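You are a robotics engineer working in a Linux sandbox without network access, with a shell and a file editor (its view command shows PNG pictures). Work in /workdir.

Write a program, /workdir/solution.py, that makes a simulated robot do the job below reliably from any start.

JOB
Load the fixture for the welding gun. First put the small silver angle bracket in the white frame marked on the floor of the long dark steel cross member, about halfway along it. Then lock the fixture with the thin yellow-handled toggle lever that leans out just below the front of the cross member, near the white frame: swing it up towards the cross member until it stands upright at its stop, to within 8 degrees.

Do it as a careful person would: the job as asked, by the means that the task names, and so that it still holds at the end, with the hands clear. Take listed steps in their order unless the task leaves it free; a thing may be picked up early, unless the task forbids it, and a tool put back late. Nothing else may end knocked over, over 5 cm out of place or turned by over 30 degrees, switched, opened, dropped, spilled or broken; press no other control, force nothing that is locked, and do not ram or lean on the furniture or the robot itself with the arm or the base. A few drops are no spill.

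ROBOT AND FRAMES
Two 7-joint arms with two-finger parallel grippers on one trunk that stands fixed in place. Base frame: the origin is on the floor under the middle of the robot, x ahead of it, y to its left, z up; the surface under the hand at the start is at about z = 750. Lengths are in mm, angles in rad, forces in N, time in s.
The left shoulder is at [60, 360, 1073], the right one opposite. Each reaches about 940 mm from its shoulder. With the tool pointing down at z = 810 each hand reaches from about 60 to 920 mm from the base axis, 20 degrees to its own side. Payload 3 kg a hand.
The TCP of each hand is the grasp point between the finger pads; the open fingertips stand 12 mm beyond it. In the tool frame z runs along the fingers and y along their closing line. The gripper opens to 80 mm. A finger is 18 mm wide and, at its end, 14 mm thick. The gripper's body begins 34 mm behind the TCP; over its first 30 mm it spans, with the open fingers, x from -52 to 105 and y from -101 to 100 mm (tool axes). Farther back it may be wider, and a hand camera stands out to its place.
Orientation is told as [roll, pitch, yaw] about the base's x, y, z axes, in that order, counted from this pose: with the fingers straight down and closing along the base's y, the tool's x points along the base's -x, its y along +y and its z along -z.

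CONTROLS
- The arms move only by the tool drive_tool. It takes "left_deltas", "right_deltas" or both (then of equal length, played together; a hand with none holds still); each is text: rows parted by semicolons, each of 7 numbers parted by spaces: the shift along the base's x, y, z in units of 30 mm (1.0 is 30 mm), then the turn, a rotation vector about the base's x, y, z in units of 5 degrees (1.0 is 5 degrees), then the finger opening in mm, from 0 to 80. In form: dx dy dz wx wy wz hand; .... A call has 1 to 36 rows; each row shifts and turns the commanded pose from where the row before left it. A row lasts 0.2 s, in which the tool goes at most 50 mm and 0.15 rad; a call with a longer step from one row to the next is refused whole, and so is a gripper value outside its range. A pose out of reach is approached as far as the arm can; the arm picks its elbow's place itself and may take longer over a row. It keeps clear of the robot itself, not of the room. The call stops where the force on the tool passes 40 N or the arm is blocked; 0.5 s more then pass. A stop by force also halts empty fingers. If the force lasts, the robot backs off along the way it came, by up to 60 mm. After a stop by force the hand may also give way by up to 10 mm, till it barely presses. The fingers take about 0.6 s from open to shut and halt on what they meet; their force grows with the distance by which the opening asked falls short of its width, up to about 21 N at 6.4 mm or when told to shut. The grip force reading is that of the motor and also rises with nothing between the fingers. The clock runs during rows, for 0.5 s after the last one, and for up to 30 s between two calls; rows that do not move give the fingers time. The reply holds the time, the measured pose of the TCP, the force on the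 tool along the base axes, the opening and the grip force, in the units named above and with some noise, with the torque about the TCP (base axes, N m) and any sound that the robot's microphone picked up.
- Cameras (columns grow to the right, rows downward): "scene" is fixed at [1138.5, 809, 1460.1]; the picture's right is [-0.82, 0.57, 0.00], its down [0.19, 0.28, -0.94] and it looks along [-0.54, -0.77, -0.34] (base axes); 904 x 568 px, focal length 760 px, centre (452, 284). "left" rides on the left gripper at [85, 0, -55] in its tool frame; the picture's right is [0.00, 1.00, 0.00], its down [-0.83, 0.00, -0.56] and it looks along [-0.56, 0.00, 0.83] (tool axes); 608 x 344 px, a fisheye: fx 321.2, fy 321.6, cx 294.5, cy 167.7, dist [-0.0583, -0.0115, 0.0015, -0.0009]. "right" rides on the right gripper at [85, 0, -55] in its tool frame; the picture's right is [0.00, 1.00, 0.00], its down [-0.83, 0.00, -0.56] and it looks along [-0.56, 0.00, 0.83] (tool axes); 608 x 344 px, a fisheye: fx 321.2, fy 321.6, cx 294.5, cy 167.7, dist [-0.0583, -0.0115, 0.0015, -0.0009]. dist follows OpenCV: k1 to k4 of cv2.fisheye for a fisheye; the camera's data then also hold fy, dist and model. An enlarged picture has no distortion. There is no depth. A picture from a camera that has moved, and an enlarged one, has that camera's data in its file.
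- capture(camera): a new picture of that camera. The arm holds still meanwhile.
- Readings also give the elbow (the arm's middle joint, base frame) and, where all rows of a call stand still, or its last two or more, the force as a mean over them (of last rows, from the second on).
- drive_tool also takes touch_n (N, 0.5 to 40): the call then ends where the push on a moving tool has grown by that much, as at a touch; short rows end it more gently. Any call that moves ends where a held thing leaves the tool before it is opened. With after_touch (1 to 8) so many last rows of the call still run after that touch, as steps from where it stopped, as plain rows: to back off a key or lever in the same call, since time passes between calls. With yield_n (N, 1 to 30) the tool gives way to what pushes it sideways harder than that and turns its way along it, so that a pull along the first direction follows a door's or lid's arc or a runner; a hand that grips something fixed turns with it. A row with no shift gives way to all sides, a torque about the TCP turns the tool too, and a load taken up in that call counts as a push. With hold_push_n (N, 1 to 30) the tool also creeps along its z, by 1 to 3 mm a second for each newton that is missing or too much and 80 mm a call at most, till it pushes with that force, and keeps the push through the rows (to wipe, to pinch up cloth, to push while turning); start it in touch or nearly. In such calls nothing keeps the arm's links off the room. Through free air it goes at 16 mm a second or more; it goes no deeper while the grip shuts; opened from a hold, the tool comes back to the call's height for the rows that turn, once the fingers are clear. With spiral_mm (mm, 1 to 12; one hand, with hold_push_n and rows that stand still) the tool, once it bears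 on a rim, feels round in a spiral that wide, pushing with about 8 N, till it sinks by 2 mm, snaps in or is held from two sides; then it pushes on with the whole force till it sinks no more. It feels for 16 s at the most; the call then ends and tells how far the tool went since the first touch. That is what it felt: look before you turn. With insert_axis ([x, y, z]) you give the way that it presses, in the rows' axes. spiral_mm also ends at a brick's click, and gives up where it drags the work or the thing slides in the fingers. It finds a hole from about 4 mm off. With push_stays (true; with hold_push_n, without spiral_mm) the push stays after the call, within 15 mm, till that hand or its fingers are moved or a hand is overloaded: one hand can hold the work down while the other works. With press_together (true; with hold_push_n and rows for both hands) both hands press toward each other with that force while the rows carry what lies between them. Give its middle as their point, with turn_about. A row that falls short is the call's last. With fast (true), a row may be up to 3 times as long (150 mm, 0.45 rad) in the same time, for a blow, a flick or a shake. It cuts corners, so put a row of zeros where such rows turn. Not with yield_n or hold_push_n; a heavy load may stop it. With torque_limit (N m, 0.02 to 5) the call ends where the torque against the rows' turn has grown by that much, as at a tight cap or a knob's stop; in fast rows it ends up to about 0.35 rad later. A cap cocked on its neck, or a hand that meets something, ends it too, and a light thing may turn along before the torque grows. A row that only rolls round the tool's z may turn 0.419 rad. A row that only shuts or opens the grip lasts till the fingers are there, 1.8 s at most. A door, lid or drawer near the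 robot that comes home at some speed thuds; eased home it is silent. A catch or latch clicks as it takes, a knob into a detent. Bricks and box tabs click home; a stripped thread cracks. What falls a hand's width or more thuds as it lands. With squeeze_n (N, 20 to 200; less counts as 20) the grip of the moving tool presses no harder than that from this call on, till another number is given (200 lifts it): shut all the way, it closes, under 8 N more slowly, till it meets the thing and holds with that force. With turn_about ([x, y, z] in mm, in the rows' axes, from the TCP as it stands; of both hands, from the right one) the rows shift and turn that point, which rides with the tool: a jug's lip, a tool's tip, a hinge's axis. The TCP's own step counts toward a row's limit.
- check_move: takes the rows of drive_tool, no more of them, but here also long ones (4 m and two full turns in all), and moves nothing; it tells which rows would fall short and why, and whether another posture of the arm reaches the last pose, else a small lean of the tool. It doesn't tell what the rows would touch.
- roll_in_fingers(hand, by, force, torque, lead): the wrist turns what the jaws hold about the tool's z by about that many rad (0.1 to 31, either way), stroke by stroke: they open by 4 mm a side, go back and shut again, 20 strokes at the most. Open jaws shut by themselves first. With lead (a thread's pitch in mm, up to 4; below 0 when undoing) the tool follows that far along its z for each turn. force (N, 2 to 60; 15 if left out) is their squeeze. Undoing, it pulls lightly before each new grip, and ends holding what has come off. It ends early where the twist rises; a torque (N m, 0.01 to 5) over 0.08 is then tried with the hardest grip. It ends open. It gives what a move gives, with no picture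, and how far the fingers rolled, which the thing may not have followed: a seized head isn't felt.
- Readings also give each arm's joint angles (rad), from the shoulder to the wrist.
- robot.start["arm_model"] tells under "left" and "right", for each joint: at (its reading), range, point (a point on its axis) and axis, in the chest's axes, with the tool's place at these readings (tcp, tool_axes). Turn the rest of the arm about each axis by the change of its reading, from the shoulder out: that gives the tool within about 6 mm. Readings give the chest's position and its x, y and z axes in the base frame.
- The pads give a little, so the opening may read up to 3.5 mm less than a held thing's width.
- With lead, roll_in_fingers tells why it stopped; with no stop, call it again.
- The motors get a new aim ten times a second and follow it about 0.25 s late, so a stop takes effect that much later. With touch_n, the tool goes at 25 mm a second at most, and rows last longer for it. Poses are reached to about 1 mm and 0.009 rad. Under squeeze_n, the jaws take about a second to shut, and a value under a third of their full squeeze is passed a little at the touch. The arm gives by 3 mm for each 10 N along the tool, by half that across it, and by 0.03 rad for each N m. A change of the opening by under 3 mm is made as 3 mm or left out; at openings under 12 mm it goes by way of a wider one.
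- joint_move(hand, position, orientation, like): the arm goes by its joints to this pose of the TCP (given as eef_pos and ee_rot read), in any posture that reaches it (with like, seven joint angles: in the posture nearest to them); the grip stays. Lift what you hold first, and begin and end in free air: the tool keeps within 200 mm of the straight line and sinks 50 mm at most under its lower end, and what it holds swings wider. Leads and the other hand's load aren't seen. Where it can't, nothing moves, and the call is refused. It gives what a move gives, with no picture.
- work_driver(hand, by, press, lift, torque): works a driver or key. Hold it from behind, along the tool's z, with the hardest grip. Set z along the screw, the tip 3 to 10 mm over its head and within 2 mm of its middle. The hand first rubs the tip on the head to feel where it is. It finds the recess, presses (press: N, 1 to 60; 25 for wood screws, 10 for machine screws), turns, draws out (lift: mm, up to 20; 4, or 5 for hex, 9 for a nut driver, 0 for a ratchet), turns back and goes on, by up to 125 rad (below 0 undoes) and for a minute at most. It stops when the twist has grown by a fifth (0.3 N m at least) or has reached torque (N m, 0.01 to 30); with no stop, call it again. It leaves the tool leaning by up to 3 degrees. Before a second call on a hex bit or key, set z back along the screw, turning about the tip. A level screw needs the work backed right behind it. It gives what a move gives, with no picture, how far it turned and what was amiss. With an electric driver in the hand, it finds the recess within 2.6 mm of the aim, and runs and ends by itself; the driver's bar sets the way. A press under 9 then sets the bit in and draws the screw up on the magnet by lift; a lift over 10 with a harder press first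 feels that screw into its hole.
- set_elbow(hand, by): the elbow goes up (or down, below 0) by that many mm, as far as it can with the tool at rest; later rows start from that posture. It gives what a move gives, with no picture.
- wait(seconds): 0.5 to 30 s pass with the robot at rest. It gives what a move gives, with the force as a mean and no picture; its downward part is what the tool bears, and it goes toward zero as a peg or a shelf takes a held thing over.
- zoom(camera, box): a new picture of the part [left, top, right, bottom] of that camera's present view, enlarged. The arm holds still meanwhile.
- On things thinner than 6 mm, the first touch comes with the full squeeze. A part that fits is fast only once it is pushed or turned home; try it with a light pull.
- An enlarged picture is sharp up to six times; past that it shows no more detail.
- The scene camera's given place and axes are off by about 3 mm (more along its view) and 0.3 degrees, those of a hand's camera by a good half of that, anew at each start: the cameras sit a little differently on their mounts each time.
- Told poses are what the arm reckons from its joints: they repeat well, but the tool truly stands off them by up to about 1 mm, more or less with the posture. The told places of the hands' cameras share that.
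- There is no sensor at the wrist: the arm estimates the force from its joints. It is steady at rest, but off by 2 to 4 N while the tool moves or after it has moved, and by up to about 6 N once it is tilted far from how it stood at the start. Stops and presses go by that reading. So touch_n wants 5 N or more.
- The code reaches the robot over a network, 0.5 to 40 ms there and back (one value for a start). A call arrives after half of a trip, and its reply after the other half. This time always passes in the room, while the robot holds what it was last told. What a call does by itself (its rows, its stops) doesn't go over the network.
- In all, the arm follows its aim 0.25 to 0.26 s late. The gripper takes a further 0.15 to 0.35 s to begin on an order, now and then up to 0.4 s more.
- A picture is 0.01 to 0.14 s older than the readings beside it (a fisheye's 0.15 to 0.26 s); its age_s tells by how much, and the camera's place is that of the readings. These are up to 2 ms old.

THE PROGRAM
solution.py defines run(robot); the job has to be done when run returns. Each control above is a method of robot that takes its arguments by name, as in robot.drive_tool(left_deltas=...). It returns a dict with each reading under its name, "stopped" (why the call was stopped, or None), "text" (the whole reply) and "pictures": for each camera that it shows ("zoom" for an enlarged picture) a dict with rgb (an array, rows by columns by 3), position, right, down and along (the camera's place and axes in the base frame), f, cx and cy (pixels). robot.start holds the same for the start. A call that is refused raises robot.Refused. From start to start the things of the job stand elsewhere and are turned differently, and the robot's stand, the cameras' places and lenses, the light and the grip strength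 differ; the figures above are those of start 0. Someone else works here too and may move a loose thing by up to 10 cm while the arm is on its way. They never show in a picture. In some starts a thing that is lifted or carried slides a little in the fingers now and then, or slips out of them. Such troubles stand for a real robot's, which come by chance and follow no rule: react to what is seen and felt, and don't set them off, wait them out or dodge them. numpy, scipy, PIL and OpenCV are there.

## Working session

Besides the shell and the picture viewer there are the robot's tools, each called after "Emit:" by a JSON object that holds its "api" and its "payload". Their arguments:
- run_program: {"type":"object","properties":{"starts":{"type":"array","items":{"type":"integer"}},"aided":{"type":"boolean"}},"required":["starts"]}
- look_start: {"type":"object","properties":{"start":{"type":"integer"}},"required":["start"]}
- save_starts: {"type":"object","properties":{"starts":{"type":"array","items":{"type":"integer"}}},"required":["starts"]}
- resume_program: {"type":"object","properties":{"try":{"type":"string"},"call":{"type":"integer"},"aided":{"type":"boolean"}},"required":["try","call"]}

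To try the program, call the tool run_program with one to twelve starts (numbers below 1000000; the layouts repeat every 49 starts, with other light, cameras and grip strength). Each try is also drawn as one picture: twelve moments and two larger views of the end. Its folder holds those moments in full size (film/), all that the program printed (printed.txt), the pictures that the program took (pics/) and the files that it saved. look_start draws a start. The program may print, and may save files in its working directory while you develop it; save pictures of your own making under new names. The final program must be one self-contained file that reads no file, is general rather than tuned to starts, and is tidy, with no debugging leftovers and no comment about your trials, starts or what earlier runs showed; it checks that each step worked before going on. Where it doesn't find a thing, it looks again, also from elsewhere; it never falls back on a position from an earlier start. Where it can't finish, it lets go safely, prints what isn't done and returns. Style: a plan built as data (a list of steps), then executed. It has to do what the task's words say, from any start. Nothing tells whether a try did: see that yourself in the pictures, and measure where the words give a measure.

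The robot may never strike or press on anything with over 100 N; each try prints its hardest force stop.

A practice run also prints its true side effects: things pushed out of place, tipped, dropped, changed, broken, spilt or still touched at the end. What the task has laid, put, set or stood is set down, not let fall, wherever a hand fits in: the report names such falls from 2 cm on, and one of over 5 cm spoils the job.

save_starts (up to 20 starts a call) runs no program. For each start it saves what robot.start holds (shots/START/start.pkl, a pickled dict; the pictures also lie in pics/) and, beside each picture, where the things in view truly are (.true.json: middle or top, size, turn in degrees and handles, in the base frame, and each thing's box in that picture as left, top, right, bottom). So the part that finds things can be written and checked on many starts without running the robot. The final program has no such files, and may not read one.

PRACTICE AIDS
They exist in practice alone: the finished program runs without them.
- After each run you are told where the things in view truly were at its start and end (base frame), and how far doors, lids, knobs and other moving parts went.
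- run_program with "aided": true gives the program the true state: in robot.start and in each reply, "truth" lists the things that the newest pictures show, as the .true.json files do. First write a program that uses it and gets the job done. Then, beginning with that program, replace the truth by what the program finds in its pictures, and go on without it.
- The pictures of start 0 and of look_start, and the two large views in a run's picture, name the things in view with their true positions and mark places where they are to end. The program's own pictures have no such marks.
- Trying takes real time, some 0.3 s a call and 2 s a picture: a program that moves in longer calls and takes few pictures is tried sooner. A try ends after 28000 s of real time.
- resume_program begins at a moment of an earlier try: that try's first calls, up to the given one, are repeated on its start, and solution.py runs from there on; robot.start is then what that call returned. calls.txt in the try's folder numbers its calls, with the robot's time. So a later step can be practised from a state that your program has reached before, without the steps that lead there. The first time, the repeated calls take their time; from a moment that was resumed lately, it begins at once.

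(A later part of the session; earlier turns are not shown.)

```bash
cd /workdir && cat src/g_job.py src/z_dev.py; cat mkdev.sh last.sh dv.py solution.py
```

```text
# ---------------------------------------------------------------- the job

GOOD_FIT = 0.5
PLACE_TOLERANCE, TURN_TOLERANCE, LEVER_TOLERANCE = 4.0, 6.0, 5.0
PLACING_TILTS = range(50, 29, -1)


def above(pose, height):
    return shift(z=height) @ pose


def middle(bracket):
    return carry(bracket, BRACKET_MIDDLE)


class Job:
    def __init__(self, robot):
        self.arms = {side: Arm(robot, side) for side in ("left", "right")}
        self.arm = None
        self.frame = self.bracket = self.lever = None
        self.table = self.first_table = None
        self.grip = self.held = None
        self.failed_picks = []

    # ---- places and clearances

    def survey_pose(self, x=390, y=130, z=1230):
        return tool_pose((x, y * self.arm.sign, z), 26)

    def staging_pose(self):
        return tool_pose((500, 130 * self.arm.sign, 950), 42)

    def gate_pose(self):
        """Between the table and the fixture, higher than either."""
        return tool_pose((560, 0.8 * self.frame[1, 3], 1180), 45)

    def over_member_pose(self):
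        return self.frame @ tool_pose((-58, 0, 135), 54)

    def in_member(self, point):
        return carry(inverse(self.frame), point)[0] > -80

    def clearance(self, tool, opening):
        """How far the hand stays above the table, the things on it and the fixture."""
        points = carry(tool, hand_shape(opening).points)
        x, y, z = carry(inverse(self.frame), points).T
        return min((points[:, 2] - self.table.height(points)).min(), (z - fixture_height(x, y)).min())

    def awkwardness(self, tool, opening):
        """A cost for working with the hand at this pose; infinite where it cannot."""
        lean, spin = self.arm.lean_and_spin(tool)
        if np.linalg.norm(lean) > 58 or not -112 < spin < 232 or not self.arm.reaches(tool):
            return np.inf
        if carry(tool, hand_shape(opening).corners)[:, 2].min() < TABLE_Z + 1:
            return np.inf
        cramped = max(0.0, 200 - np.linalg.norm(self.arm.wrist(tool)[:2])) / 20
        tight = max(0.0, 6 - self.clearance(tool, opening)) / 2
        return np.sum((lean / 30 + 0.6 * Y) ** 2) + abs(spin - 150) / 120 + cramped ** 2 + min(tight ** 2, 10 + tight)

    def placing_pose(self, held):
        """The tool's pose that sets the bracket, held like this, most nearly flat in the frame."""
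        for lean in np.arange(2, 34, 0.5):
            tool = self.frame @ on_its_toe(lean) @ inverse(held)
            if self.arm.reaches(tool) and self.clearance(tool, 72) >= 3:
                return tool, lean
        return None, np.inf

    # ---- moving about

    def retreat(self):
        """Lift the hand clear of whatever it is working on."""
        pose = self.arm.pose
        x, _, z = carry(inverse(self.frame), pose[:3, 3]) if self.frame is not None else (-np.inf, 0, 0)
        if x > -80:
            self.arm.move(shift(-0.3 * max(0, 60 - z), 0, max(0, 60 - z)) @ pose, stride=15, within=12)
            self.arm.move(self.over_member_pose(), self.gate_pose(), within=12)
        elif x > -325:
            self.arm.move(shift(-70, 0, 50) @ pose, stride=20, within=12)
            self.arm.move(self.gate_pose(), within=12)
        elif pose[2, 3] < 900:
            self.arm.drive(self.arm.rows([above(pose, 900 - pose[2, 3])], 20, 8))

    def go_up(self, pose):
        """Go to a pose high over the table, by a straight way if the arm can, and ease its posture."""
        self.retreat()
        if self.arm.can_move(pose):
            self.arm.move(pose, within=25)
        self.arm.unwind(pose)

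    # ---- the white frame

    def find_frame(self):
        for side, x, y in (("left", 720, 280), ("right", 720, 280), ("left", 740, 60), ("right", 740, 60),
                           ("left", 740, 480), ("right", 740, 480)):
            self.take_arm(side)
            self.arm.move(tool_pose((x, y * self.arm.sign, 1290), 70), within=25)
            aim = np.array([x + 240, y * self.arm.sign, 1050])
            poses = [at(aim + z * Z, np.eye(4)) for z in range(-60, 61, 15)]
            fit = search(FRAME, poses, [self.arm.look_at(aim, 500)], (120, 230), keep=5, free=LEVEL)
            if fit.share > GOOD_FIT:
                fit = refine(FRAME, fit.pose, [self.arm.look_at(fit.pose[:3, 3], 170)], free=LEVEL)
            self.arm.move(self.survey_pose(), within=25)
            if fit.share > GOOD_FIT:
                self.frame = fit.pose
                return self.take_arm("left" if self.frame[1, 3] > 0 else "right")
        raise Setback("the white frame was not found")

    def take_arm(self, side):
        """Park the other arm and bring this one over the table."""
        if self.arm is not self.arms[side]:
            self.arm, other = self.arms[side], self.arms["right" if side == "left" else "left"]
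            other.move(at((380, 450 * other.sign, 1330), other.pose), within=60)
            self.arm.unwind(self.survey_pose())

    # ---- finding the bracket

    def find_bracket(self):
        self.arm.grip(72)
        places = [self.look_on_table, lambda: self.look_on_table(470, -80), lambda: self.look_on_table(470, 340),
                  lambda: self.look_on_table(560, 130)]
        if self.bracket is not None:
            places.insert(0 if self.in_member(middle(self.bracket)) else 1, self.look_in_member)
        for look in places:
            fit = look()
            if fit and fit.share > GOOD_FIT:
                self.bracket = fit.pose
                return
        raise Setback("the bracket was not found")

    def look_on_table(self, x=390, y=130):
        self.go_up(self.survey_pose(x, y))
        table = TableMap(self.arm.look())
        self.first_table = self.first_table or table
        sightings = []
        for spot in table.grey_spots(self.first_table):
            view = self.arm.look_at(spot + 15 * Z, 130)
            sightings.append((find_resting([view], spot), view, spot))
            if sightings[-1][0].share > 0.65:
                break
        _, view, spot = max(sightings, key=lambda sighting: sighting[0].score)
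        side = 1 if spot[1] > self.arm.pose[1, 3] else -1
        self.arm.move(tool_pose((np.clip(spot[0], 400, 540), np.clip(spot[1] + 110 * side, -330, 330), 1060), 26), within=40)
        views = [view, self.arm.look_at(spot + 15 * Z, 130)]
        fit = find_resting(views, spot)
        if fit.share < GOOD_FIT + 0.1:
            fit = max(fit, find_leaning(views, spot), key=lambda fit: fit.score)
        if fit.share > GOOD_FIT:
            self.table = table
            table.measure_heights(fit.pose)
        return fit

    def look_in_member(self):
        if not self.in_member(self.arm.pose[:3, 3]):
            self.go_up(self.gate_pose())
        views = []
        for side in (-40, 40):
            self.arm.move(shift(y=side) @ self.over_member_pose(), within=15)
            views.append(self.arm.look_at(self.frame[:3, 3], 300))
        return find_resting(views, self.frame[:3, 3], (54, 120))

    def track(self, expected, reach=4.0):
        """Look at the bracket from where the hand is; it has to be about where it is expected."""
        fit = refine(BRACKET, expected, [self.arm.look_at(middle(expected), 110)], reach)
        distance, angle = gap(fit.pose, expected)
        if fit.share < GOOD_FIT or distance > 8 or angle > 10:
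            raise Setback("the bracket is not where it was")
        return fit.pose

    # ---- picking it up

    def fetch_bracket(self):
        """Take the bracket in the placing grip; if it lies badly for that, first stand it up afresh."""
        for _ in range(5):
            self.find_bracket()
            if self.pick_for_placing():
                return
            self.pick_to_stand_up()
        raise Setback("the bracket would not come to lie within reach of the placing grip")

    def pick_cost(self, grip):
        tool = self.bracket @ grip.tool
        retries = sum(distance < 15 and angle < 25 for distance, angle in (gap(tool, p) for p in self.failed_picks))
        return self.awkwardness(tool, grip.width + SPARE_OPENING) + 4 * retries + 1.5 * (grip.depth < 12)

    def ways_in(self, tool):
        """Ways from where the hand is down to just above the tool pose."""
        if self.in_member(tool[:3, 3]):
            return [[shift(-15, 0, 50) @ tool]]
        descent = [above(tool, 120), above(tool, 55)]
        return [descent, [self.staging_pose(), *descent]]

    def ways_out(self, tool, *onward):
        """Ways from just above the tool pose to the poses onward."""
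        if self.in_member(tool[:3, 3]):
            return [[self.over_member_pose(), self.gate_pose(), *onward]]
        return [[above(tool, 120), *onward], [self.staging_pose(), *onward]]

    def route(self, tool, *onward):
        """The first ways to the tool pose and on from it that the arm can take, or None."""
        for way_in in self.ways_in(tool):
            if self.arm.can_move(*way_in, tool):
                for way_out in self.ways_out(tool, *onward):
                    if self.arm.can_move(*way_in, tool, way_in[-1], *way_out):
                        return way_in, way_out
        return None

    def pick_for_placing(self):
        if self.bracket[2, 2] < 0.9:
            return False
        grips = [placing_grip(tilt) for tilt in PLACING_TILTS]
        leans = np.array([self.placing_pose(inverse(grip.tool))[1] for grip in grips])
        costs = leans / 2 + [self.pick_cost(grip) for grip in grips]
        usable = [i for i in np.argsort(costs) if costs[i] < leans.min() / 2 + 12]
        for i in usable[:9:2]:
            route = self.route(self.bracket @ grips[i].tool, self.gate_pose())
            if route:
                self.pick(grips[i], route[0])
                self.carry_along(*route[1])
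                return True
        return False

    def releases(self, grip):
        """Tool poses over bare table from which the bracket settles on its foot, with costs, best first."""
        options = []
        for spot in self.table.free_spots((490, 130 * self.arm.sign)):
            for attitude, cost in RELEASES:
                for yaw in range(-150, 181, 30):
                    tool = lying(turn(Z, yaw) @ attitude, spot) @ grip.tool
                    if tool[2, 2] > -0.5:
                        break
                    total = cost + min(abs(yaw) / 15, 5) + self.awkwardness(tool, grip.width + SPARE_OPENING)
                    if np.isfinite(total):
                        options.append((total, tool))
        return sorted(options, key=lambda option: option[0])

    def pick_to_stand_up(self):
        picks = [(self.pick_cost(grip), grip) for grip in all_grips()]
        plans = [(cost + more, grip, release)
                 for cost, grip in picks if np.isfinite(cost) for more, release in self.releases(grip)[:2]]
        for _, grip, release in sorted(plans, key=lambda plan: plan[0])[:40]:
            route = self.route(self.bracket @ grip.tool, above(release, 100), above(release, 15), release)
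            if route:
                self.pick(grip, route[0])
                self.carry_along(*route[1][:-1])
                return self.let_go(release)
        raise Setback("the hand cannot get at the bracket")

    def pick(self, grip, way_in):
        arm = self.arm
        self.failed_picks.append(self.bracket @ grip.tool)
        arm.grip(grip.width + SPARE_OPENING)
        arm.move(*way_in)
        self.bracket = self.track(self.bracket)
        tool = self.bracket @ grip.tool
        arm.move(above(tool, 35), stride=15)
        if arm.feel(tool, 9):
            raise Setback("the fingers met something on their way down to the bracket")
        arm.move(tool)
        self.bracket = self.track(self.bracket, 2.0)
        arm.move(self.bracket @ grip.tool)
        arm.grip(0)
        self.grip, self.held = grip, inverse(arm.pose) @ self.bracket
        if abs(arm.opening - grip.width) > 4 and not (grip.width < 10 and 1 < arm.opening < 12):
            self.grip = None
            arm.grip(grip.width + SPARE_OPENING)
            raise Setback("the fingers did not close on the bracket")
        self.carry_along(way_in[-1], stride=15)
        self.failed_picks.pop()

    def holding(self):
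        return self.grip is not None and self.arm.opening > max(self.grip.width - 8, 0.5)

    def carry_along(self, *poses, stride=35):
        try:
            self.arm.move(*poses, stride=stride)
        finally:
            self.bracket = self.arm.pose @ self.held
        if not self.holding():
            raise Setback("the bracket slipped out of the fingers")

    def let_go(self, tool):
        """Lower the bracket until it touches, then open the fingers."""
        self.arm.feel(above(tool, -3), 6, stride=2)
        self.arm.grip(self.grip.width + SPARE_OPENING)
        self.grip = None

    def put_aside(self):
        """Get the hand free and clear; a bracket that it still holds is set down on the table."""
        if self.grip is not None:
            self.arm.drive(self.arm.still(4))
        if self.holding():
            self.retreat()
            for _, release in self.releases(self.grip._replace(tool=inverse(self.held)))[:20]:
                if self.arm.can_move(above(release, 100), release):
                    self.carry_along(above(release, 100), above(release, 15))
                    self.let_go(release)
                    break
        if not self.holding():
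            self.grip = None
        self.retreat()

    # ---- setting it in the frame

    def measure_held(self, view):
        """See how the bracket sits in the fingers now; it may have turned or slid there."""
        tool = self.arm.pose
        pads = tool @ shift(z=5)
        guesses = [pads @ turn(Y, angle) @ shift(z=slide) @ inverse(pads) @ tool @ self.held
                   for angle in (0, -7, 7, -15, 15, -28, 28) for slide in (0, 5)]
        fit = max((refine(BRACKET, guess, [view]) for guess in guesses), key=lambda fit: fit.score)
        if fit.share < GOOD_FIT - 0.1:
            raise Setback("the bracket cannot be made out in the fingers")
        self.bracket, self.held = fit.pose, inverse(tool) @ fit.pose

    def aim(self):
        tool, _ = self.placing_pose(self.held)
        if tool is None:
            raise Setback("the bracket sits badly in the fingers")
        return tool

    def carry_to_frame(self):
        self.carry_along(self.over_member_pose())
        self.measure_held(self.arm.look_at(middle(self.bracket), 100))
        fit = refine(FRAME, self.frame, [self.arm.look_at(self.frame[:3, 3], 170)], free=LEVEL)
        if fit.share < GOOD_FIT:
            raise Setback("the white frame cannot be made out from close by")
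        self.frame = fit.pose

    def set_in_frame(self):
        self.carry_along(shift(-10, 0, 35) @ self.aim(), stride=20)
        for height in (14, 5):
            self.carry_along(above(self.aim(), height), stride=8)
            self.measure_held(self.arm.look_at(middle(self.bracket), 100))
        self.carry_along(above(self.aim(), 3), stride=8)
        self.let_go(self.aim())

    def check_bracket(self):
        self.arm.move(shift(-15, 0, 50) @ self.arm.pose, stride=15)
        view = self.arm.look_at(self.frame[:3, 3], 150)
        fit = search(BRACKET, [self.frame @ turn(Z, yaw) for yaw in (-10, 0, 10)], [view], (12, 12), 2.0, free=SLIDING)
        offset = inverse(self.frame) @ fit.pose
        if fit.share < GOOD_FIT or np.abs(offset[:2, 3]).max() > PLACE_TOLERANCE or abs(heading(offset)) > TURN_TOLERANCE:
            raise Setback("the bracket does not sit in the frame")
        self.bracket = fit.pose

    # ---- the lever

    def lever_angle(self):
        handle = (inverse(self.frame) @ self.lever)[:3, 2]
        return np.degrees(np.arctan2(-handle[0], handle[2]))

    def find_lever(self):
        level = at(carry(self.frame, LEVER_FROM_FRAME) if self.lever is None else self.lever[:3, 3], self.frame)
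        for back, height, extent in ((125, 165, 40), (160, 200, 120)):
            views = []
            for side in (80, -80):
                self.arm.move(level @ tool_pose((-back, side, height), 55), within=15)
                views.append(yellow_only(self.arm.look_at(carry(level, (-20, 0, 30)), 110 + 2 * extent)))
            poses = [level @ shift(z=z) @ turn(Y, -angle) for z in range(-24, 25, 8) for angle in range(0, 80, 10)]
            fit = search(HANDLE, poses, views, (extent, extent), 4.0, free=(1, 1, 1, 0, 1, 0))
            if fit.share > GOOD_FIT:
                self.lever = fit.pose
                return
        raise Setback("the lever was not found")

    def swing_lever(self):
        """Push the handle round its pivot with the tips of the shut fingers."""
        level, start = at(self.lever[:3, 3], self.frame), self.lever_angle()

        def behind(angle, distance):
            return level @ tool_pose(carry(turn(Y, -angle), (-distance, 0, 58)), 65) @ shift(-7, 0, -10)

        self.arm.grip(0)
        self.arm.move(shift(-45, 0, 50) @ behind(start, 14), behind(start, 14) @ shift(z=-30), stride=30)
        if self.arm.feel(behind(start, 14), 10):
            raise Setback("the fingers met something on their way to the lever")
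        for angle in np.linspace(max(start - 10, 0), 0, 4):
            if self.arm.feel(behind(angle, 7), 15):
                break
        self.arm.move(shift(-70, 0, 50) @ self.arm.pose, stride=20)
        self.arm.grip(72)

    def check_lever(self):
        self.find_lever()
        if abs(self.lever_angle()) > LEVER_TOLERANCE:
            raise Setback(f"the lever still leans by {self.lever_angle():.0f} degrees")

    def clear_hands(self):
        self.retreat()


# Each step: what it is for, how it is done, the step to go back to if it fails, and how often.
Step = namedtuple("Step", "aim action back_to retries")
PLAN = [
    Step("find the white frame", Job.find_frame, Job.find_frame, 1),
    Step("pick up the bracket", Job.fetch_bracket, Job.fetch_bracket, 8),
    Step("carry the bracket to the cross member", Job.carry_to_frame, Job.fetch_bracket, 3),
    Step("set the bracket in the white frame", Job.set_in_frame, Job.fetch_bracket, 3),
    Step("see that the bracket sits in the frame", Job.check_bracket, Job.fetch_bracket, 3),
    Step("find the lever", Job.find_lever, Job.find_lever, 1),
    Step("swing the lever upright", Job.swing_lever, Job.find_lever, 2),
    Step("see that the lever stands upright", Job.check_lever, Job.find_lever, 2),
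    Step("take the hands clear", Job.clear_hands, Job.clear_hands, 1),
]


def attempt(job, action, refused):
    """Do the action; returns what went wrong, or None."""
    try:
        action(job)
    except (Setback, refused) as trouble:
        return str(trouble)
    return None


def run(robot):
    job, actions = Job(robot), [step.action for step in PLAN]
    retries, index = [step.retries for step in PLAN], 0
    while index < len(PLAN):
        step = PLAN[index]
        trouble = attempt(job, step.action, robot.Refused)
        if trouble is None:
            index += 1
            continue
        print(f"Could not {step.aim}: {trouble}")
        attempt(job, Job.put_aside, robot.Refused)
        if retries[index] == 0:
            print("Not done: " + "; ".join(step.aim for step in PLAN[index:]))
            return
        retries[index] -= 1
        index = actions.index(step.back_to)
    print("The bracket is in the white frame and the lever is locked.")


# ======== practice-only logging ========
import pickle, time, functools, traceback
_LOG = open('log.txt', 'w'); _S = {'truth': {}, 't': 0, 'job': None, 'views': []}
def _log(*a): _LOG.write('%6.1f ' % _S['t'] + ' '.join(str(x) for x in a) + '\n'); _LOG.flush()
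def _d(p): return '%s t%.1f y%.1f' % (carry(p, [0, 0, 22]).round(1).tolist(), np.degrees(np.arccos(np.clip(p[2, 2], -1, 1))), (heading(p) + 90) % 360 - 180)
def _tb():
    t = _S['truth'].get('reinforcing bracket'); return t and '%s t%s y%s' % (t['centre'], t['tilt'], t['yaw'])
def _tool(p):
    l, s = Arm.lean_and_spin(type('A', (), {'sign': -1}), p); return '%s lean%s spin%.0f' % (p[:3, 3].round(0).tolist(), l[:2].round(0).tolist(), s)
class _Spy:
    def __init__(s, r): s._r = r; s.start = r.start; s.Refused = r.Refused
    def __getattr__(s, n):
        def f(**k):
            o = getattr(s._r, n)(**k); _S['t'] = o.get('t', _S['t'])
            if n in ('zoom', 'capture'):
                for t in o.get('truth', []): _S['truth'][t['name']] = t
            if n == 'check_move':
                _S['checks'] = _S.get('checks', 0) + 1
                if 'fall short' in o['text']: _log('  check:', o['text'][:150])
            if o.get('stopped'): _log('  stop:', o['stopped'][:90])
            return o
        return f
def _wrap(cls, name, after):
    f = getattr(cls, name)
    @functools.wraps(f)
    def g(self, *a, **k):
        r = f(self, *a, **k); after(self, r, *a); return r
    setattr(cls, name, g)
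def _keep(self, view, *a):
    _S['views'].append(dict(t=_S['t'], rgb=view.rgb, cam=(view.eye, view.axes, view.focal, view.centre, view.fisheye), tool=self.pose, opening=self.opening, truth=dict(_S['truth']), aim=a))
_wrap(Arm, 'look_at', _keep); _wrap(Arm, 'look', _keep)
_shares = []
_refine0, _search0 = refine, search
def refine(*a, **k):
    f = _refine0(*a, **k); _shares.append(f); return f
def search(shape, *a, **k):
    f = _search0(shape, *a, **k); _log('  search', {id(FRAME): 'frame', id(HANDLE): 'handle', id(BRACKET): 'bracket'}[id(shape)], len(a[0]), len(a[1]), _d(f.pose), '%.2f %.0f' % (f.share, f.score)); return f
_wrap(Job, 'find_bracket', lambda j, r: _log('found', _d(j.bracket), '| true', _tb()))
_wrap(Job, 'track', lambda j, r, *a: _log('track', _d(r), '%.2f' % _shares[-1].share, '| true', _tb()))
_wrap(Job, 'measure_held', lambda j, r, *a: _log('held', _d(j.bracket), '%.2f' % max(_shares[-14:], key=lambda f: f.score).share, '| true', _tb(), 'lean', j.placing_pose(j.held)[1], 'o', j.arm.opening))
_wrap(Job, 'route', lambda j, r, t, *a: r and _log('route', _tool(t), '->', _tool(a[-1]), len(r[0]), 'clear %.1f' % j.clearance(t, 72)))
_wrap(Job, 'let_go', lambda j, r, t: _log('let go', _tool(j.arm.pose), 'aim', t[:3, 3].round(1).tolist()))
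_wrap(Job, 'find_lever', lambda j, r: _log('lever', j.lever[:3, 3].round(1), '%.1f' % j.lever_angle(), '| true', (lambda t: t and (t['pivot'], t['now']))(_S['truth'].get('yellow toggle lever'))))
_attempt0 = attempt
def attempt(job, action, refused):
    t0 = time.time(); n = len(_shares); r = _attempt0(job, action, refused)
    extra = ''
    if action.__name__ in ('find_frame', 'carry_to_frame') and job.frame is not None: extra = '%s y%.1f %.2f' % (job.frame[:3, 3].round(1), heading(job.frame), _shares[-1].share)
    if r and len(_shares) > n: extra += ' last fit %s %.2f | true %s' % (_d(_shares[-1].pose), _shares[-1].share, _tb())
    _log('==', action.__name__, r or 'ok', extra, '(%.0fs real)' % (time.time() - t0)); return r
_run0 = run
def run(robot):
    try: _run0(_Spy(robot))
    except Exception: _log(traceback.format_exc()); raise
    finally: pickle.dump(_S['views'], open('views.pkl', 'wb'))
_move0 = Arm.move
def _move(self, *poses, **k):
    try: return _move0(self, *poses, **k)
    except Setback as e:
        _log('  move failed', _tool(self.pose), 'aim', _tool(poses[-1]), self.reading[self.side + '_joint angles']); raise
Arm.move = _move
#!/bin/sh
cat src/[a-y]_*.py src/z_dev.py $1 > solution.py
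#!/bin/bash
# last.sh RUN [maxlines] [grep -v pattern]
for d in $(ls -d runs/$1_*); do echo "== $d"; grep -v -E "${3:-^$}" $d/log.txt | cut -c1-175 | head -${2:-30}; done
import glob,pickle,time,sys
_src=''.join(open(f).read() for f in sorted(glob.glob('/workdir/src/[a-y]_*.py')))
exec(compile(_src,'main','exec'))
from sheet import sheet
import lib
np.set_printoptions(precision=1,suppress=True,linewidth=160)
def draw(view,shape,pose,label='',col=(0,255,0),im=None):
    im=view.rgb[:,:,::-1].copy() if im is None else im
    p,n,l=view.edges(shape,pose)
    for u in view.project(p): cv2.circle(im,tuple(int(round(x*16)) for x in u),24,col,-1,cv2.LINE_AA,4)
    cv2.putText(im,label,(6,40),0,1.2,(0,255,255),2); return im
def desc(pose):
    return '%s tilt %.1f yaw %.1f'%(carry(pose,[0,0,22]).round(1),np.degrees(np.arccos(np.clip(pose[2,2],-1,1))),heading(pose)-90)
def run(robot):
    s=robot.start; print(s['left_eef_pos'],s['left_opening'],s['left_joint angles'])
    robot.capture(camera='left'); robot.capture(camera='scene')
```

Emit:
{"api": "resume_program", "payload": {"try": "runs/016_start1", "call": 38, "aided": true}}

```text
start 1: the program ran to its end; ended at 85 s after 2 calls; force stops 0; side effects: bracket was dropped, not set down; reinforcing bracket was let fall 38 cm into its place; picture: runs/017_start1/film.png
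truly, at the start (base frame, mm): reinforcing bracket middle [320.0, 245.0, 775.0], turned -90.0 degrees; white frame in the cross member top [970.0, 320.0, 1043.0], turned -90.0 degrees; yellow toggle lever middle [779.0, 216.0, 992.0], turned to 60.0 degrees (shut 0.0, open 60.0)
truly, at the end (base frame, mm): reinforcing bracket middle [611.0, 361.0, 772.0], turned -66.0 degrees; yellow toggle lever middle [779.0, 216.0, 992.0], turned to 60.0 degrees (shut 0.0, open 60.0); worn electrode cap middle [530.0, 165.0, 761.0], turned -90.0 degrees; worn electrode cap middle [550.0, 120.0, 761.0], turned -90.0 degrees; blue bracket tray middle [320.0, 245.0, 759.0], turned -90.0 degrees; worn electrode cap middle [530.0, 75.0, 761.0], turned -90.0 degrees; marker pen middle [468.0, 60.0, 759.0], turned -95.0 degrees; shop rag middle [553.0, -147.0, 753.0], its own corners [[456.0, -53.0, 753.0], [457.0, -238.0, 753.0], [643.0, -238.0, 755.0], [643.0, -53.0, 753.0]], 100% lying open; wire brush middle [475.0, 715.0, 770.0], turned -86.0 degrees
truly, parts that move: yellow toggle lever turns from 0 (shut) to 60 (open) degrees: 60 at the start, 60 to 60 on the way, 60 at the end; white jaw button slides from 0 (shut) to 4 (open) mm: -0 at the start, -0 to -0 on the way, -0 at the end
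[485.6, 263.6, 802.0] 72.5 [-0.853, 0.48, 0.937, 2.608, -2.594, 0.593, -0.707]
```

```bash
cd /workdir && sed -n 25,50p runs/016_start1/calls.txt | cut -c1-200; ./last.sh 016 40
```

```text
25 63.5 s drive_tool
26 63.5 s zoom
27 65.0 s drive_tool
28 67.3 s drive_tool
29 69.3 s drive_tool
30 73.0 s drive_tool
31 74.3 s drive_tool
32 75.7 s drive_tool
33 76.4 s drive_tool
34 78.8 s drive_tool
35 79.5 s drive_tool
36 80.8 s drive_tool
37 81.0 s check_move
38 84.7 s drive_tool
39 87.3 s drive_tool
40 89.2 s drive_tool
41 90.9 s drive_tool
42 92.9 s drive_tool
43 93.6 s drive_tool
44 93.6 s check_move
45 98.9 s drive_tool
46 100.2 s joint_move
47 101.6 s drive_tool
48 101.6 s capture
49 102.1 s zoom
50 103.9 s zoom
== runs/016_start1
  11.5   search frame 9 1 [969.5, 319.1, 1067.9] t0.0 y-90.1 0.76 289
  19.3 == find_frame ok [ 970.   319.2 1045.2] y-0.1 0.83 (20s real)
  25.1   search bracket 180 1 [321.0, 245.8, 769.7] t0.3 y-90.2 0.71 147
  30.9   search bracket 180 2 [321.7, 244.8, 775.3] t0.8 y-89.7 0.57 91
  30.9   search bracket 960 2 [321.7, 244.8, 775.4] t0.8 y-89.7 0.57 91
  30.9 found [321.7, 244.8, 775.4] t0.8 y-89.7 | true [320.0, 245.0, 775.0] t0 y-90.0
  30.9   check: left hand would fall short: row 1, 2, 3 (row 1: the arm would meet the robot's body; short by 143.0 mm and 0.227 rad; another posture of the arm reach
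  30.9 route [339.0, 245.0, 790.0] lean[0.0, -42.0] spin180 -> [560.0, 255.0, 1180.0] lean[0.0, -45.0] spin180 3 clear 22.0
  58.1 track [318.8, 245.6, 772.8] t0.2 y-90.1 0.71 | true [320.0, 245.0, 775.0] t0 y-90.0
  63.5 track [319.3, 245.4, 773.9] t0.2 y-90.1 0.70 | true [320.0, 245.0, 775.0] t0 y-90.0
  73.0 == fetch_bracket ok  (64s real)
  74.3   move failed [655.0, 272.0, 1183.0] lean[-0.0, -48.0] spin180 aim [912.0, 319.0, 1180.0] lean[-0.0, -54.0] spin180 [-1.911, -0.251, 1.909, 1.658, -2.843, -0.571, -0.07
  74.3 == carry_to_frame the left hand fell short of its aim [ 970.   319.2 1045.2] y-0.1 0.70 (1s real)
  76.4   move failed [650.0, 273.0, 1186.0] lean[-0.0, -48.0] spin180 aim [585.0, 272.0, 1233.0] lean[-0.0, -48.0] spin180 [-1.861, -0.237, 1.869, 1.67, -2.873, -0.574, -0.047
  76.4 == put_aside the left hand fell short of its aim  (2s real)
  79.5   move failed [644.0, 274.0, 1190.0] lean[-0.0, -48.0] spin180 aim [580.0, 273.0, 1237.0] lean[-0.0, -48.0] spin180 [-1.761, -0.229, 1.773, 1.693, -2.878, -0.565, -0.04
  79.5 == fetch_bracket the left hand fell short of its aim  (2s real)
  89.2 let go [486.0, 265.0, 784.0] lean[-0.0, -41.0] spin180 aim [485.5, 264.3, 786.7]
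  90.9 == put_aside ok  (9s real)
 101.6   search bracket 180 1 [614.4, 362.2, 768.6] t89.8 y-66.1 0.61 167
 101.6   search bracket 180 1 [609.3, 353.3, 783.9] t87.4 y117.9 0.39 19
 101.6   search bracket 180 1 [611.0, 363.6, 774.2] t11.9 y119.6 0.36 7
 101.6   search bracket 180 1 [621.9, 362.8, 769.0] t85.3 y-175.7 0.25 -51
 112.8   search bracket 180 2 [613.4, 360.9, 771.6] t89.7 y-66.2 0.50 85
 112.8   search bracket 960 2 [613.4, 360.6, 771.9] t89.5 y-66.2 0.51 93
 112.8 found [613.4, 360.6, 771.9] t89.5 y-66.2 | true [611.0, 361.0, 772.0] t90 y-66.0
 112.8 route [595.0, 352.0, 788.0] lean[-2.0, 9.0] spin204 -> [497.0, 278.0, 771.0] lean[0.0, -50.0] spin180 2 clear -221.9
 138.5 track [609.3, 361.1, 770.5] t89.9 y-66.3 0.72 | true [611.0, 361.0, 772.0] t90 y-66.0
 143.9 track [609.4, 361.4, 771.3] t89.9 y-66.4 0.66 | true [611.0, 361.0, 772.0] t90 y-66.0
 160.5 let go [498.0, 278.0, 768.0] lean[-0.0, -50.0] spin180 aim [497.2, 278.0, 770.6]
 174.2   search bracket 180 1 [507.7, 280.5, 763.7] t0.2 y-89.9 0.77 217
 180.2   search bracket 180 2 [506.4, 278.6, 773.2] t1.5 y-89.9 0.60 113
 180.2   search bracket 960 2 [506.4, 278.6, 773.2] t1.5 y-89.9 0.60 113
 180.2 found [506.4, 278.6, 773.2] t1.5 y-89.9 | true [505.0, 279.0, 772.0] t0 y-90.0
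 180.2 route [524.0, 279.0, 788.0] lean[-1.0, -42.0] spin180 -> [560.0, 255.0, 1180.0] lean[0.0, -45.0] spin180 2 clear 22.8
 202.9 == fetch_bracket the bracket is not where it was  last fit [504.2, 277.2, 775.0] t5.1 y-93.1 0.05 | true [531.0, 345.0, 772.0] t0 y-90.0 (144s real)
 204.2 == put_aside ok  (1s real)
 213.3   search bracket 180 1 [535.0, 347.1, 763.6] t0.2 y-89.9 0.78 243
 219.8   search bracket 180 2 [533.1, 343.9, 774.2] t2.1 y-90.2 0.60 119
 219.8 found [533.1, 343.9, 774.2] t2.1 y-90.2 | true [531.0, 345.0, 772.0] t0 y-90.0
```

View /workdir/start0/pics/000_scene.png

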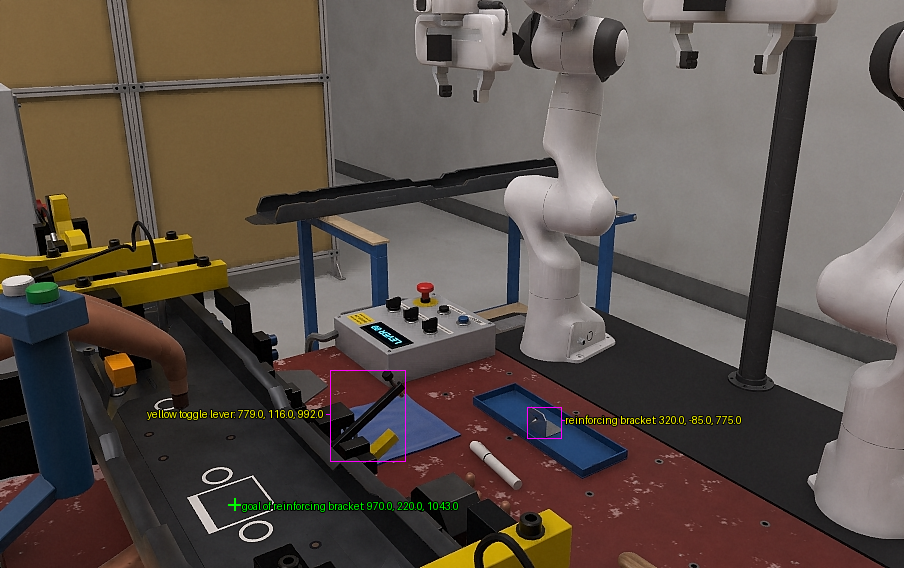

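```bash
cd /workdir && cat e6.py | head -120; cat kin.py | head -60
```

```text
def wrist(p,th,dy):
    z=np.array([np.sin(th),0,-np.cos(th)]); c=np.array([p[0]-60,dy,p[1]-1073])-207*z
    a=c@z; r=np.sqrt(c@c-a*a); return np.hypot(a,r-88)
def solve(dy,h,s,t0max):
    for al in np.arange(0,45,0.5):
        a=np.radians(al); slide=0.6*(33-(33*np.cos(a)-12*np.sin(a)))
        G=np.array([948+slide+43*np.cos(a)-h*np.sin(a),1043+43*np.sin(a)+h*np.cos(a)])
        for t in np.arange(35,min(72,al+t0max+.1),0.5):
            th=np.radians(t); p=G-s*np.array([np.sin(th),-np.cos(th)])
            if (p[0]-900)*np.cos(th)+(p[1]-1076)*np.sin(th)-52.4>=2.5 and wrist(p,th,dy)<=717.5: return t-al,t,p
def run(robot):
    LOG=open('log.txt','w')
    def print(*a): LOG.write(' '.join(str(x) for x in a)+'\n'); LOG.flush()
    d=Drv(robot); d.show=lambda h:None; data=[]
    def T(n,r=None):
        l=[t for t in (r or d.last)['truth'] if t['name'].startswith(n)]
        return l[0] if l else None
    def snap(tag,P=None,w=220):
        r=robot.capture(camera=h); pic=r['pictures'][h]; z=d.zoomat(h,pic,P,w) if P is not None else None
        d.last={**d.last,'truth':r['truth']}
        data.append(dict(tag=tag,pic=pic,zoom=z,truth=r['truth'],tcp=d.pose(h),opening=d.last[h+'_opening'],hand=h)); pickle.dump(data,open('data.pkl','wb')); log(tag)
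    def log(tag):
        b=T('reinf'); p,R=d.pose(h)
        print(tag,'t',d.last['t'],'tcp',p.round(0),'o',d.last[h+'_opening'],b and (b['centre'],b['yaw'],b['tilt'],(R.T@(np.array(b['centre'])-p)).round(0).tolist()),d.last['stopped'] or '',d.last.get('sound') or '')
    F=np.array(T('white')['top']); L=np.array(T('yellow')['pivot'])
    h,o=('left','right') if F[1]>0 else ('right','left'); s=1 if h=='left' else -1
    log('start'); d.go(o,[380,-450*s,1330])
    d.go(h,[500,200*s,1300],tool(0,-90),g=76)
    d.go(h,[400,130*s,1150],tool(30,0,-179)); snap('survey')
    hh,ss=35,5
    t0,t1,pp=solve(abs(F[1]-360*s),hh,ss,45); print(t0,t1,pp)
    R=tool(t0,0,180)
    d.go(h,[500,130*s,950],R); log('stage')
    for back in (110,45,45):
        b=np.array(T('reinf')['centre']); Y=Rot.from_euler('z',T('reinf')['yaw']+90,degrees=True).as_matrix(); R=Y@tool(t0,0,180)
        G=b+Y@[21,0,hh-22]; p=G-ss*R[:,2]
        d.go(h,p+Y@[-0.15*back,0,back],R); snap('look',b)
    d.go(h,p,R); d.go(h,p,R); log('at');log(str(d.last[h+'_joint angles'])+str(d.last[h+'_elbow']))
    d.go(h,g=0); d.go(h); log('shut')
    d.go(h,p+[0,0,60]); snap('lift',d.pose(h)[0]-[15,0,15],260)
    d.go(h,[500,130*s,950],tool(t0,0,180)); log('mid1'); log(str(d.last[h+'_joint angles']))
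    d.go(h,[560,F[1]*.8,1180],tool(45,0,180)); log('mid2')
    R=tool(t1,0,180); p=np.array([pp[0],F[1],pp[1]])
    d.go(h,p+[-70,0,90],R); snap('over',F,300)
    d.go(h,p+[-3,0,15],R); d.go(h,p+[0,0,6],R); snap('hover',F,300)
    d.go(h,p,R,touch_n=6,step=2); log('down')
    d.go(h,g=72);d.go(h); log('open')
    d.go(h,p+[-15,0,50],R); snap('placed',F,300)
    if T('reinf') is None or T('reinf')['centre'][2]<1050:
        d.go(h,[600,130*s,1200],tool(30,0,180)); d.go(h,[400,130*s,1150],tool(30,0,180)); snap('lost'); return
    return
    d.go(h,[680,L[1],1130],tool(60,0,180)); snap('lever',L+[-30,0,30],200)
    R=tool(65,0,180)
    def tcp(ang,off):
        a=np.radians(ang); c=L+58*np.array([-np.sin(a),0,np.cos(a)])-off*np.array([np.cos(a),0,np.sin(a)])
        return c-10*R[:,2]-7*R[:,0]
    d.go(h,tcp(60,14)+[-45,0,50],R); snap('lever2',L+[-30,0,30],200)
    d.go(h,tcp(60,14)-30*R[:,2],R,g=0);d.go(h)
    d.go(h,tcp(60,14),R)
    for ang in range(50,-1,-25): d.go(h,tcp(ang,7),R,touch_n=15,step=4)
    d.go(h,d.pose(h)[0]+[-70,0,50],g=76); snap('locked',L+[0,0,50],200); print(T('yellow')['now'])
from lib import *
from scipy.optimize import least_squares
S=pickle.load(open('shots/0/start.pkl','rb')); AM=S['arm_model']; CH=np.array([0,0,1073.])
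def fk(h,q,pts=False):
    m=AM[h]; R=np.eye(3); t=np.zeros(3); PP=[]
    for i in range(7):
        a=np.array(m['axis'][i]); a/=np.linalg.norm(a); p=np.array(m['point'][i]); PP.append(R@p+t+CH)
        Ri=Rot.from_rotvec(a*(q[i]-m['at'][i])).as_matrix(); t=t+R@(p-Ri@p); R=R@Ri
    o=(R@np.array(m['tcp'])+t+CH, R@np.array(m['tool_axes']).T)
    return o+(np.array(PP),) if pts else o
def ik(h,p,R,q0,w=0.5):
    lo,hi=np.array(AM[h]['range']).T; q0=np.clip(q0,lo+1e-3,hi-1e-3)
    def f(q):
        a,b=fk(h,q); return np.r_[a-p,300*Rot.from_matrix(b@R.T).as_rotvec(),w*(q-q0)]
    r=least_squares(f,q0,bounds=(lo,hi)); return r.x,np.linalg.norm(r.fun[:6])
if __name__=='__main__':
    for q4 in (0.105,0.3,0.467,0.6,0.8):
        q=np.array(AM['left']['at']); q[3]=q4; p,R,P=fk('left',q,1); print(q4,np.linalg.norm(P[4]-P[0]),R.T@(P[4]-p))
    for y in (170,220,320,420):
      for z in (1065,1080,1110):
        for spin in (0,180):
          out=[]
          for tilt in range(30,95,10):
            R=tool(tilt,0,spin); best=1e9
            tcp=np.array([990,y,z]); 
            for a in np.radians(np.arange(0,360,3)):
                best=min(best,np.linalg.norm(tcp-107*0*R[:,2]-100*R[:,2]-107*0+88*(np.cos(a)*R[:,0]+np.sin(a)*R[:,1])-107*R[:,2]-[60,360,1073]))
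            out.append((tilt,round(best)))
        print(y,z,out)
```

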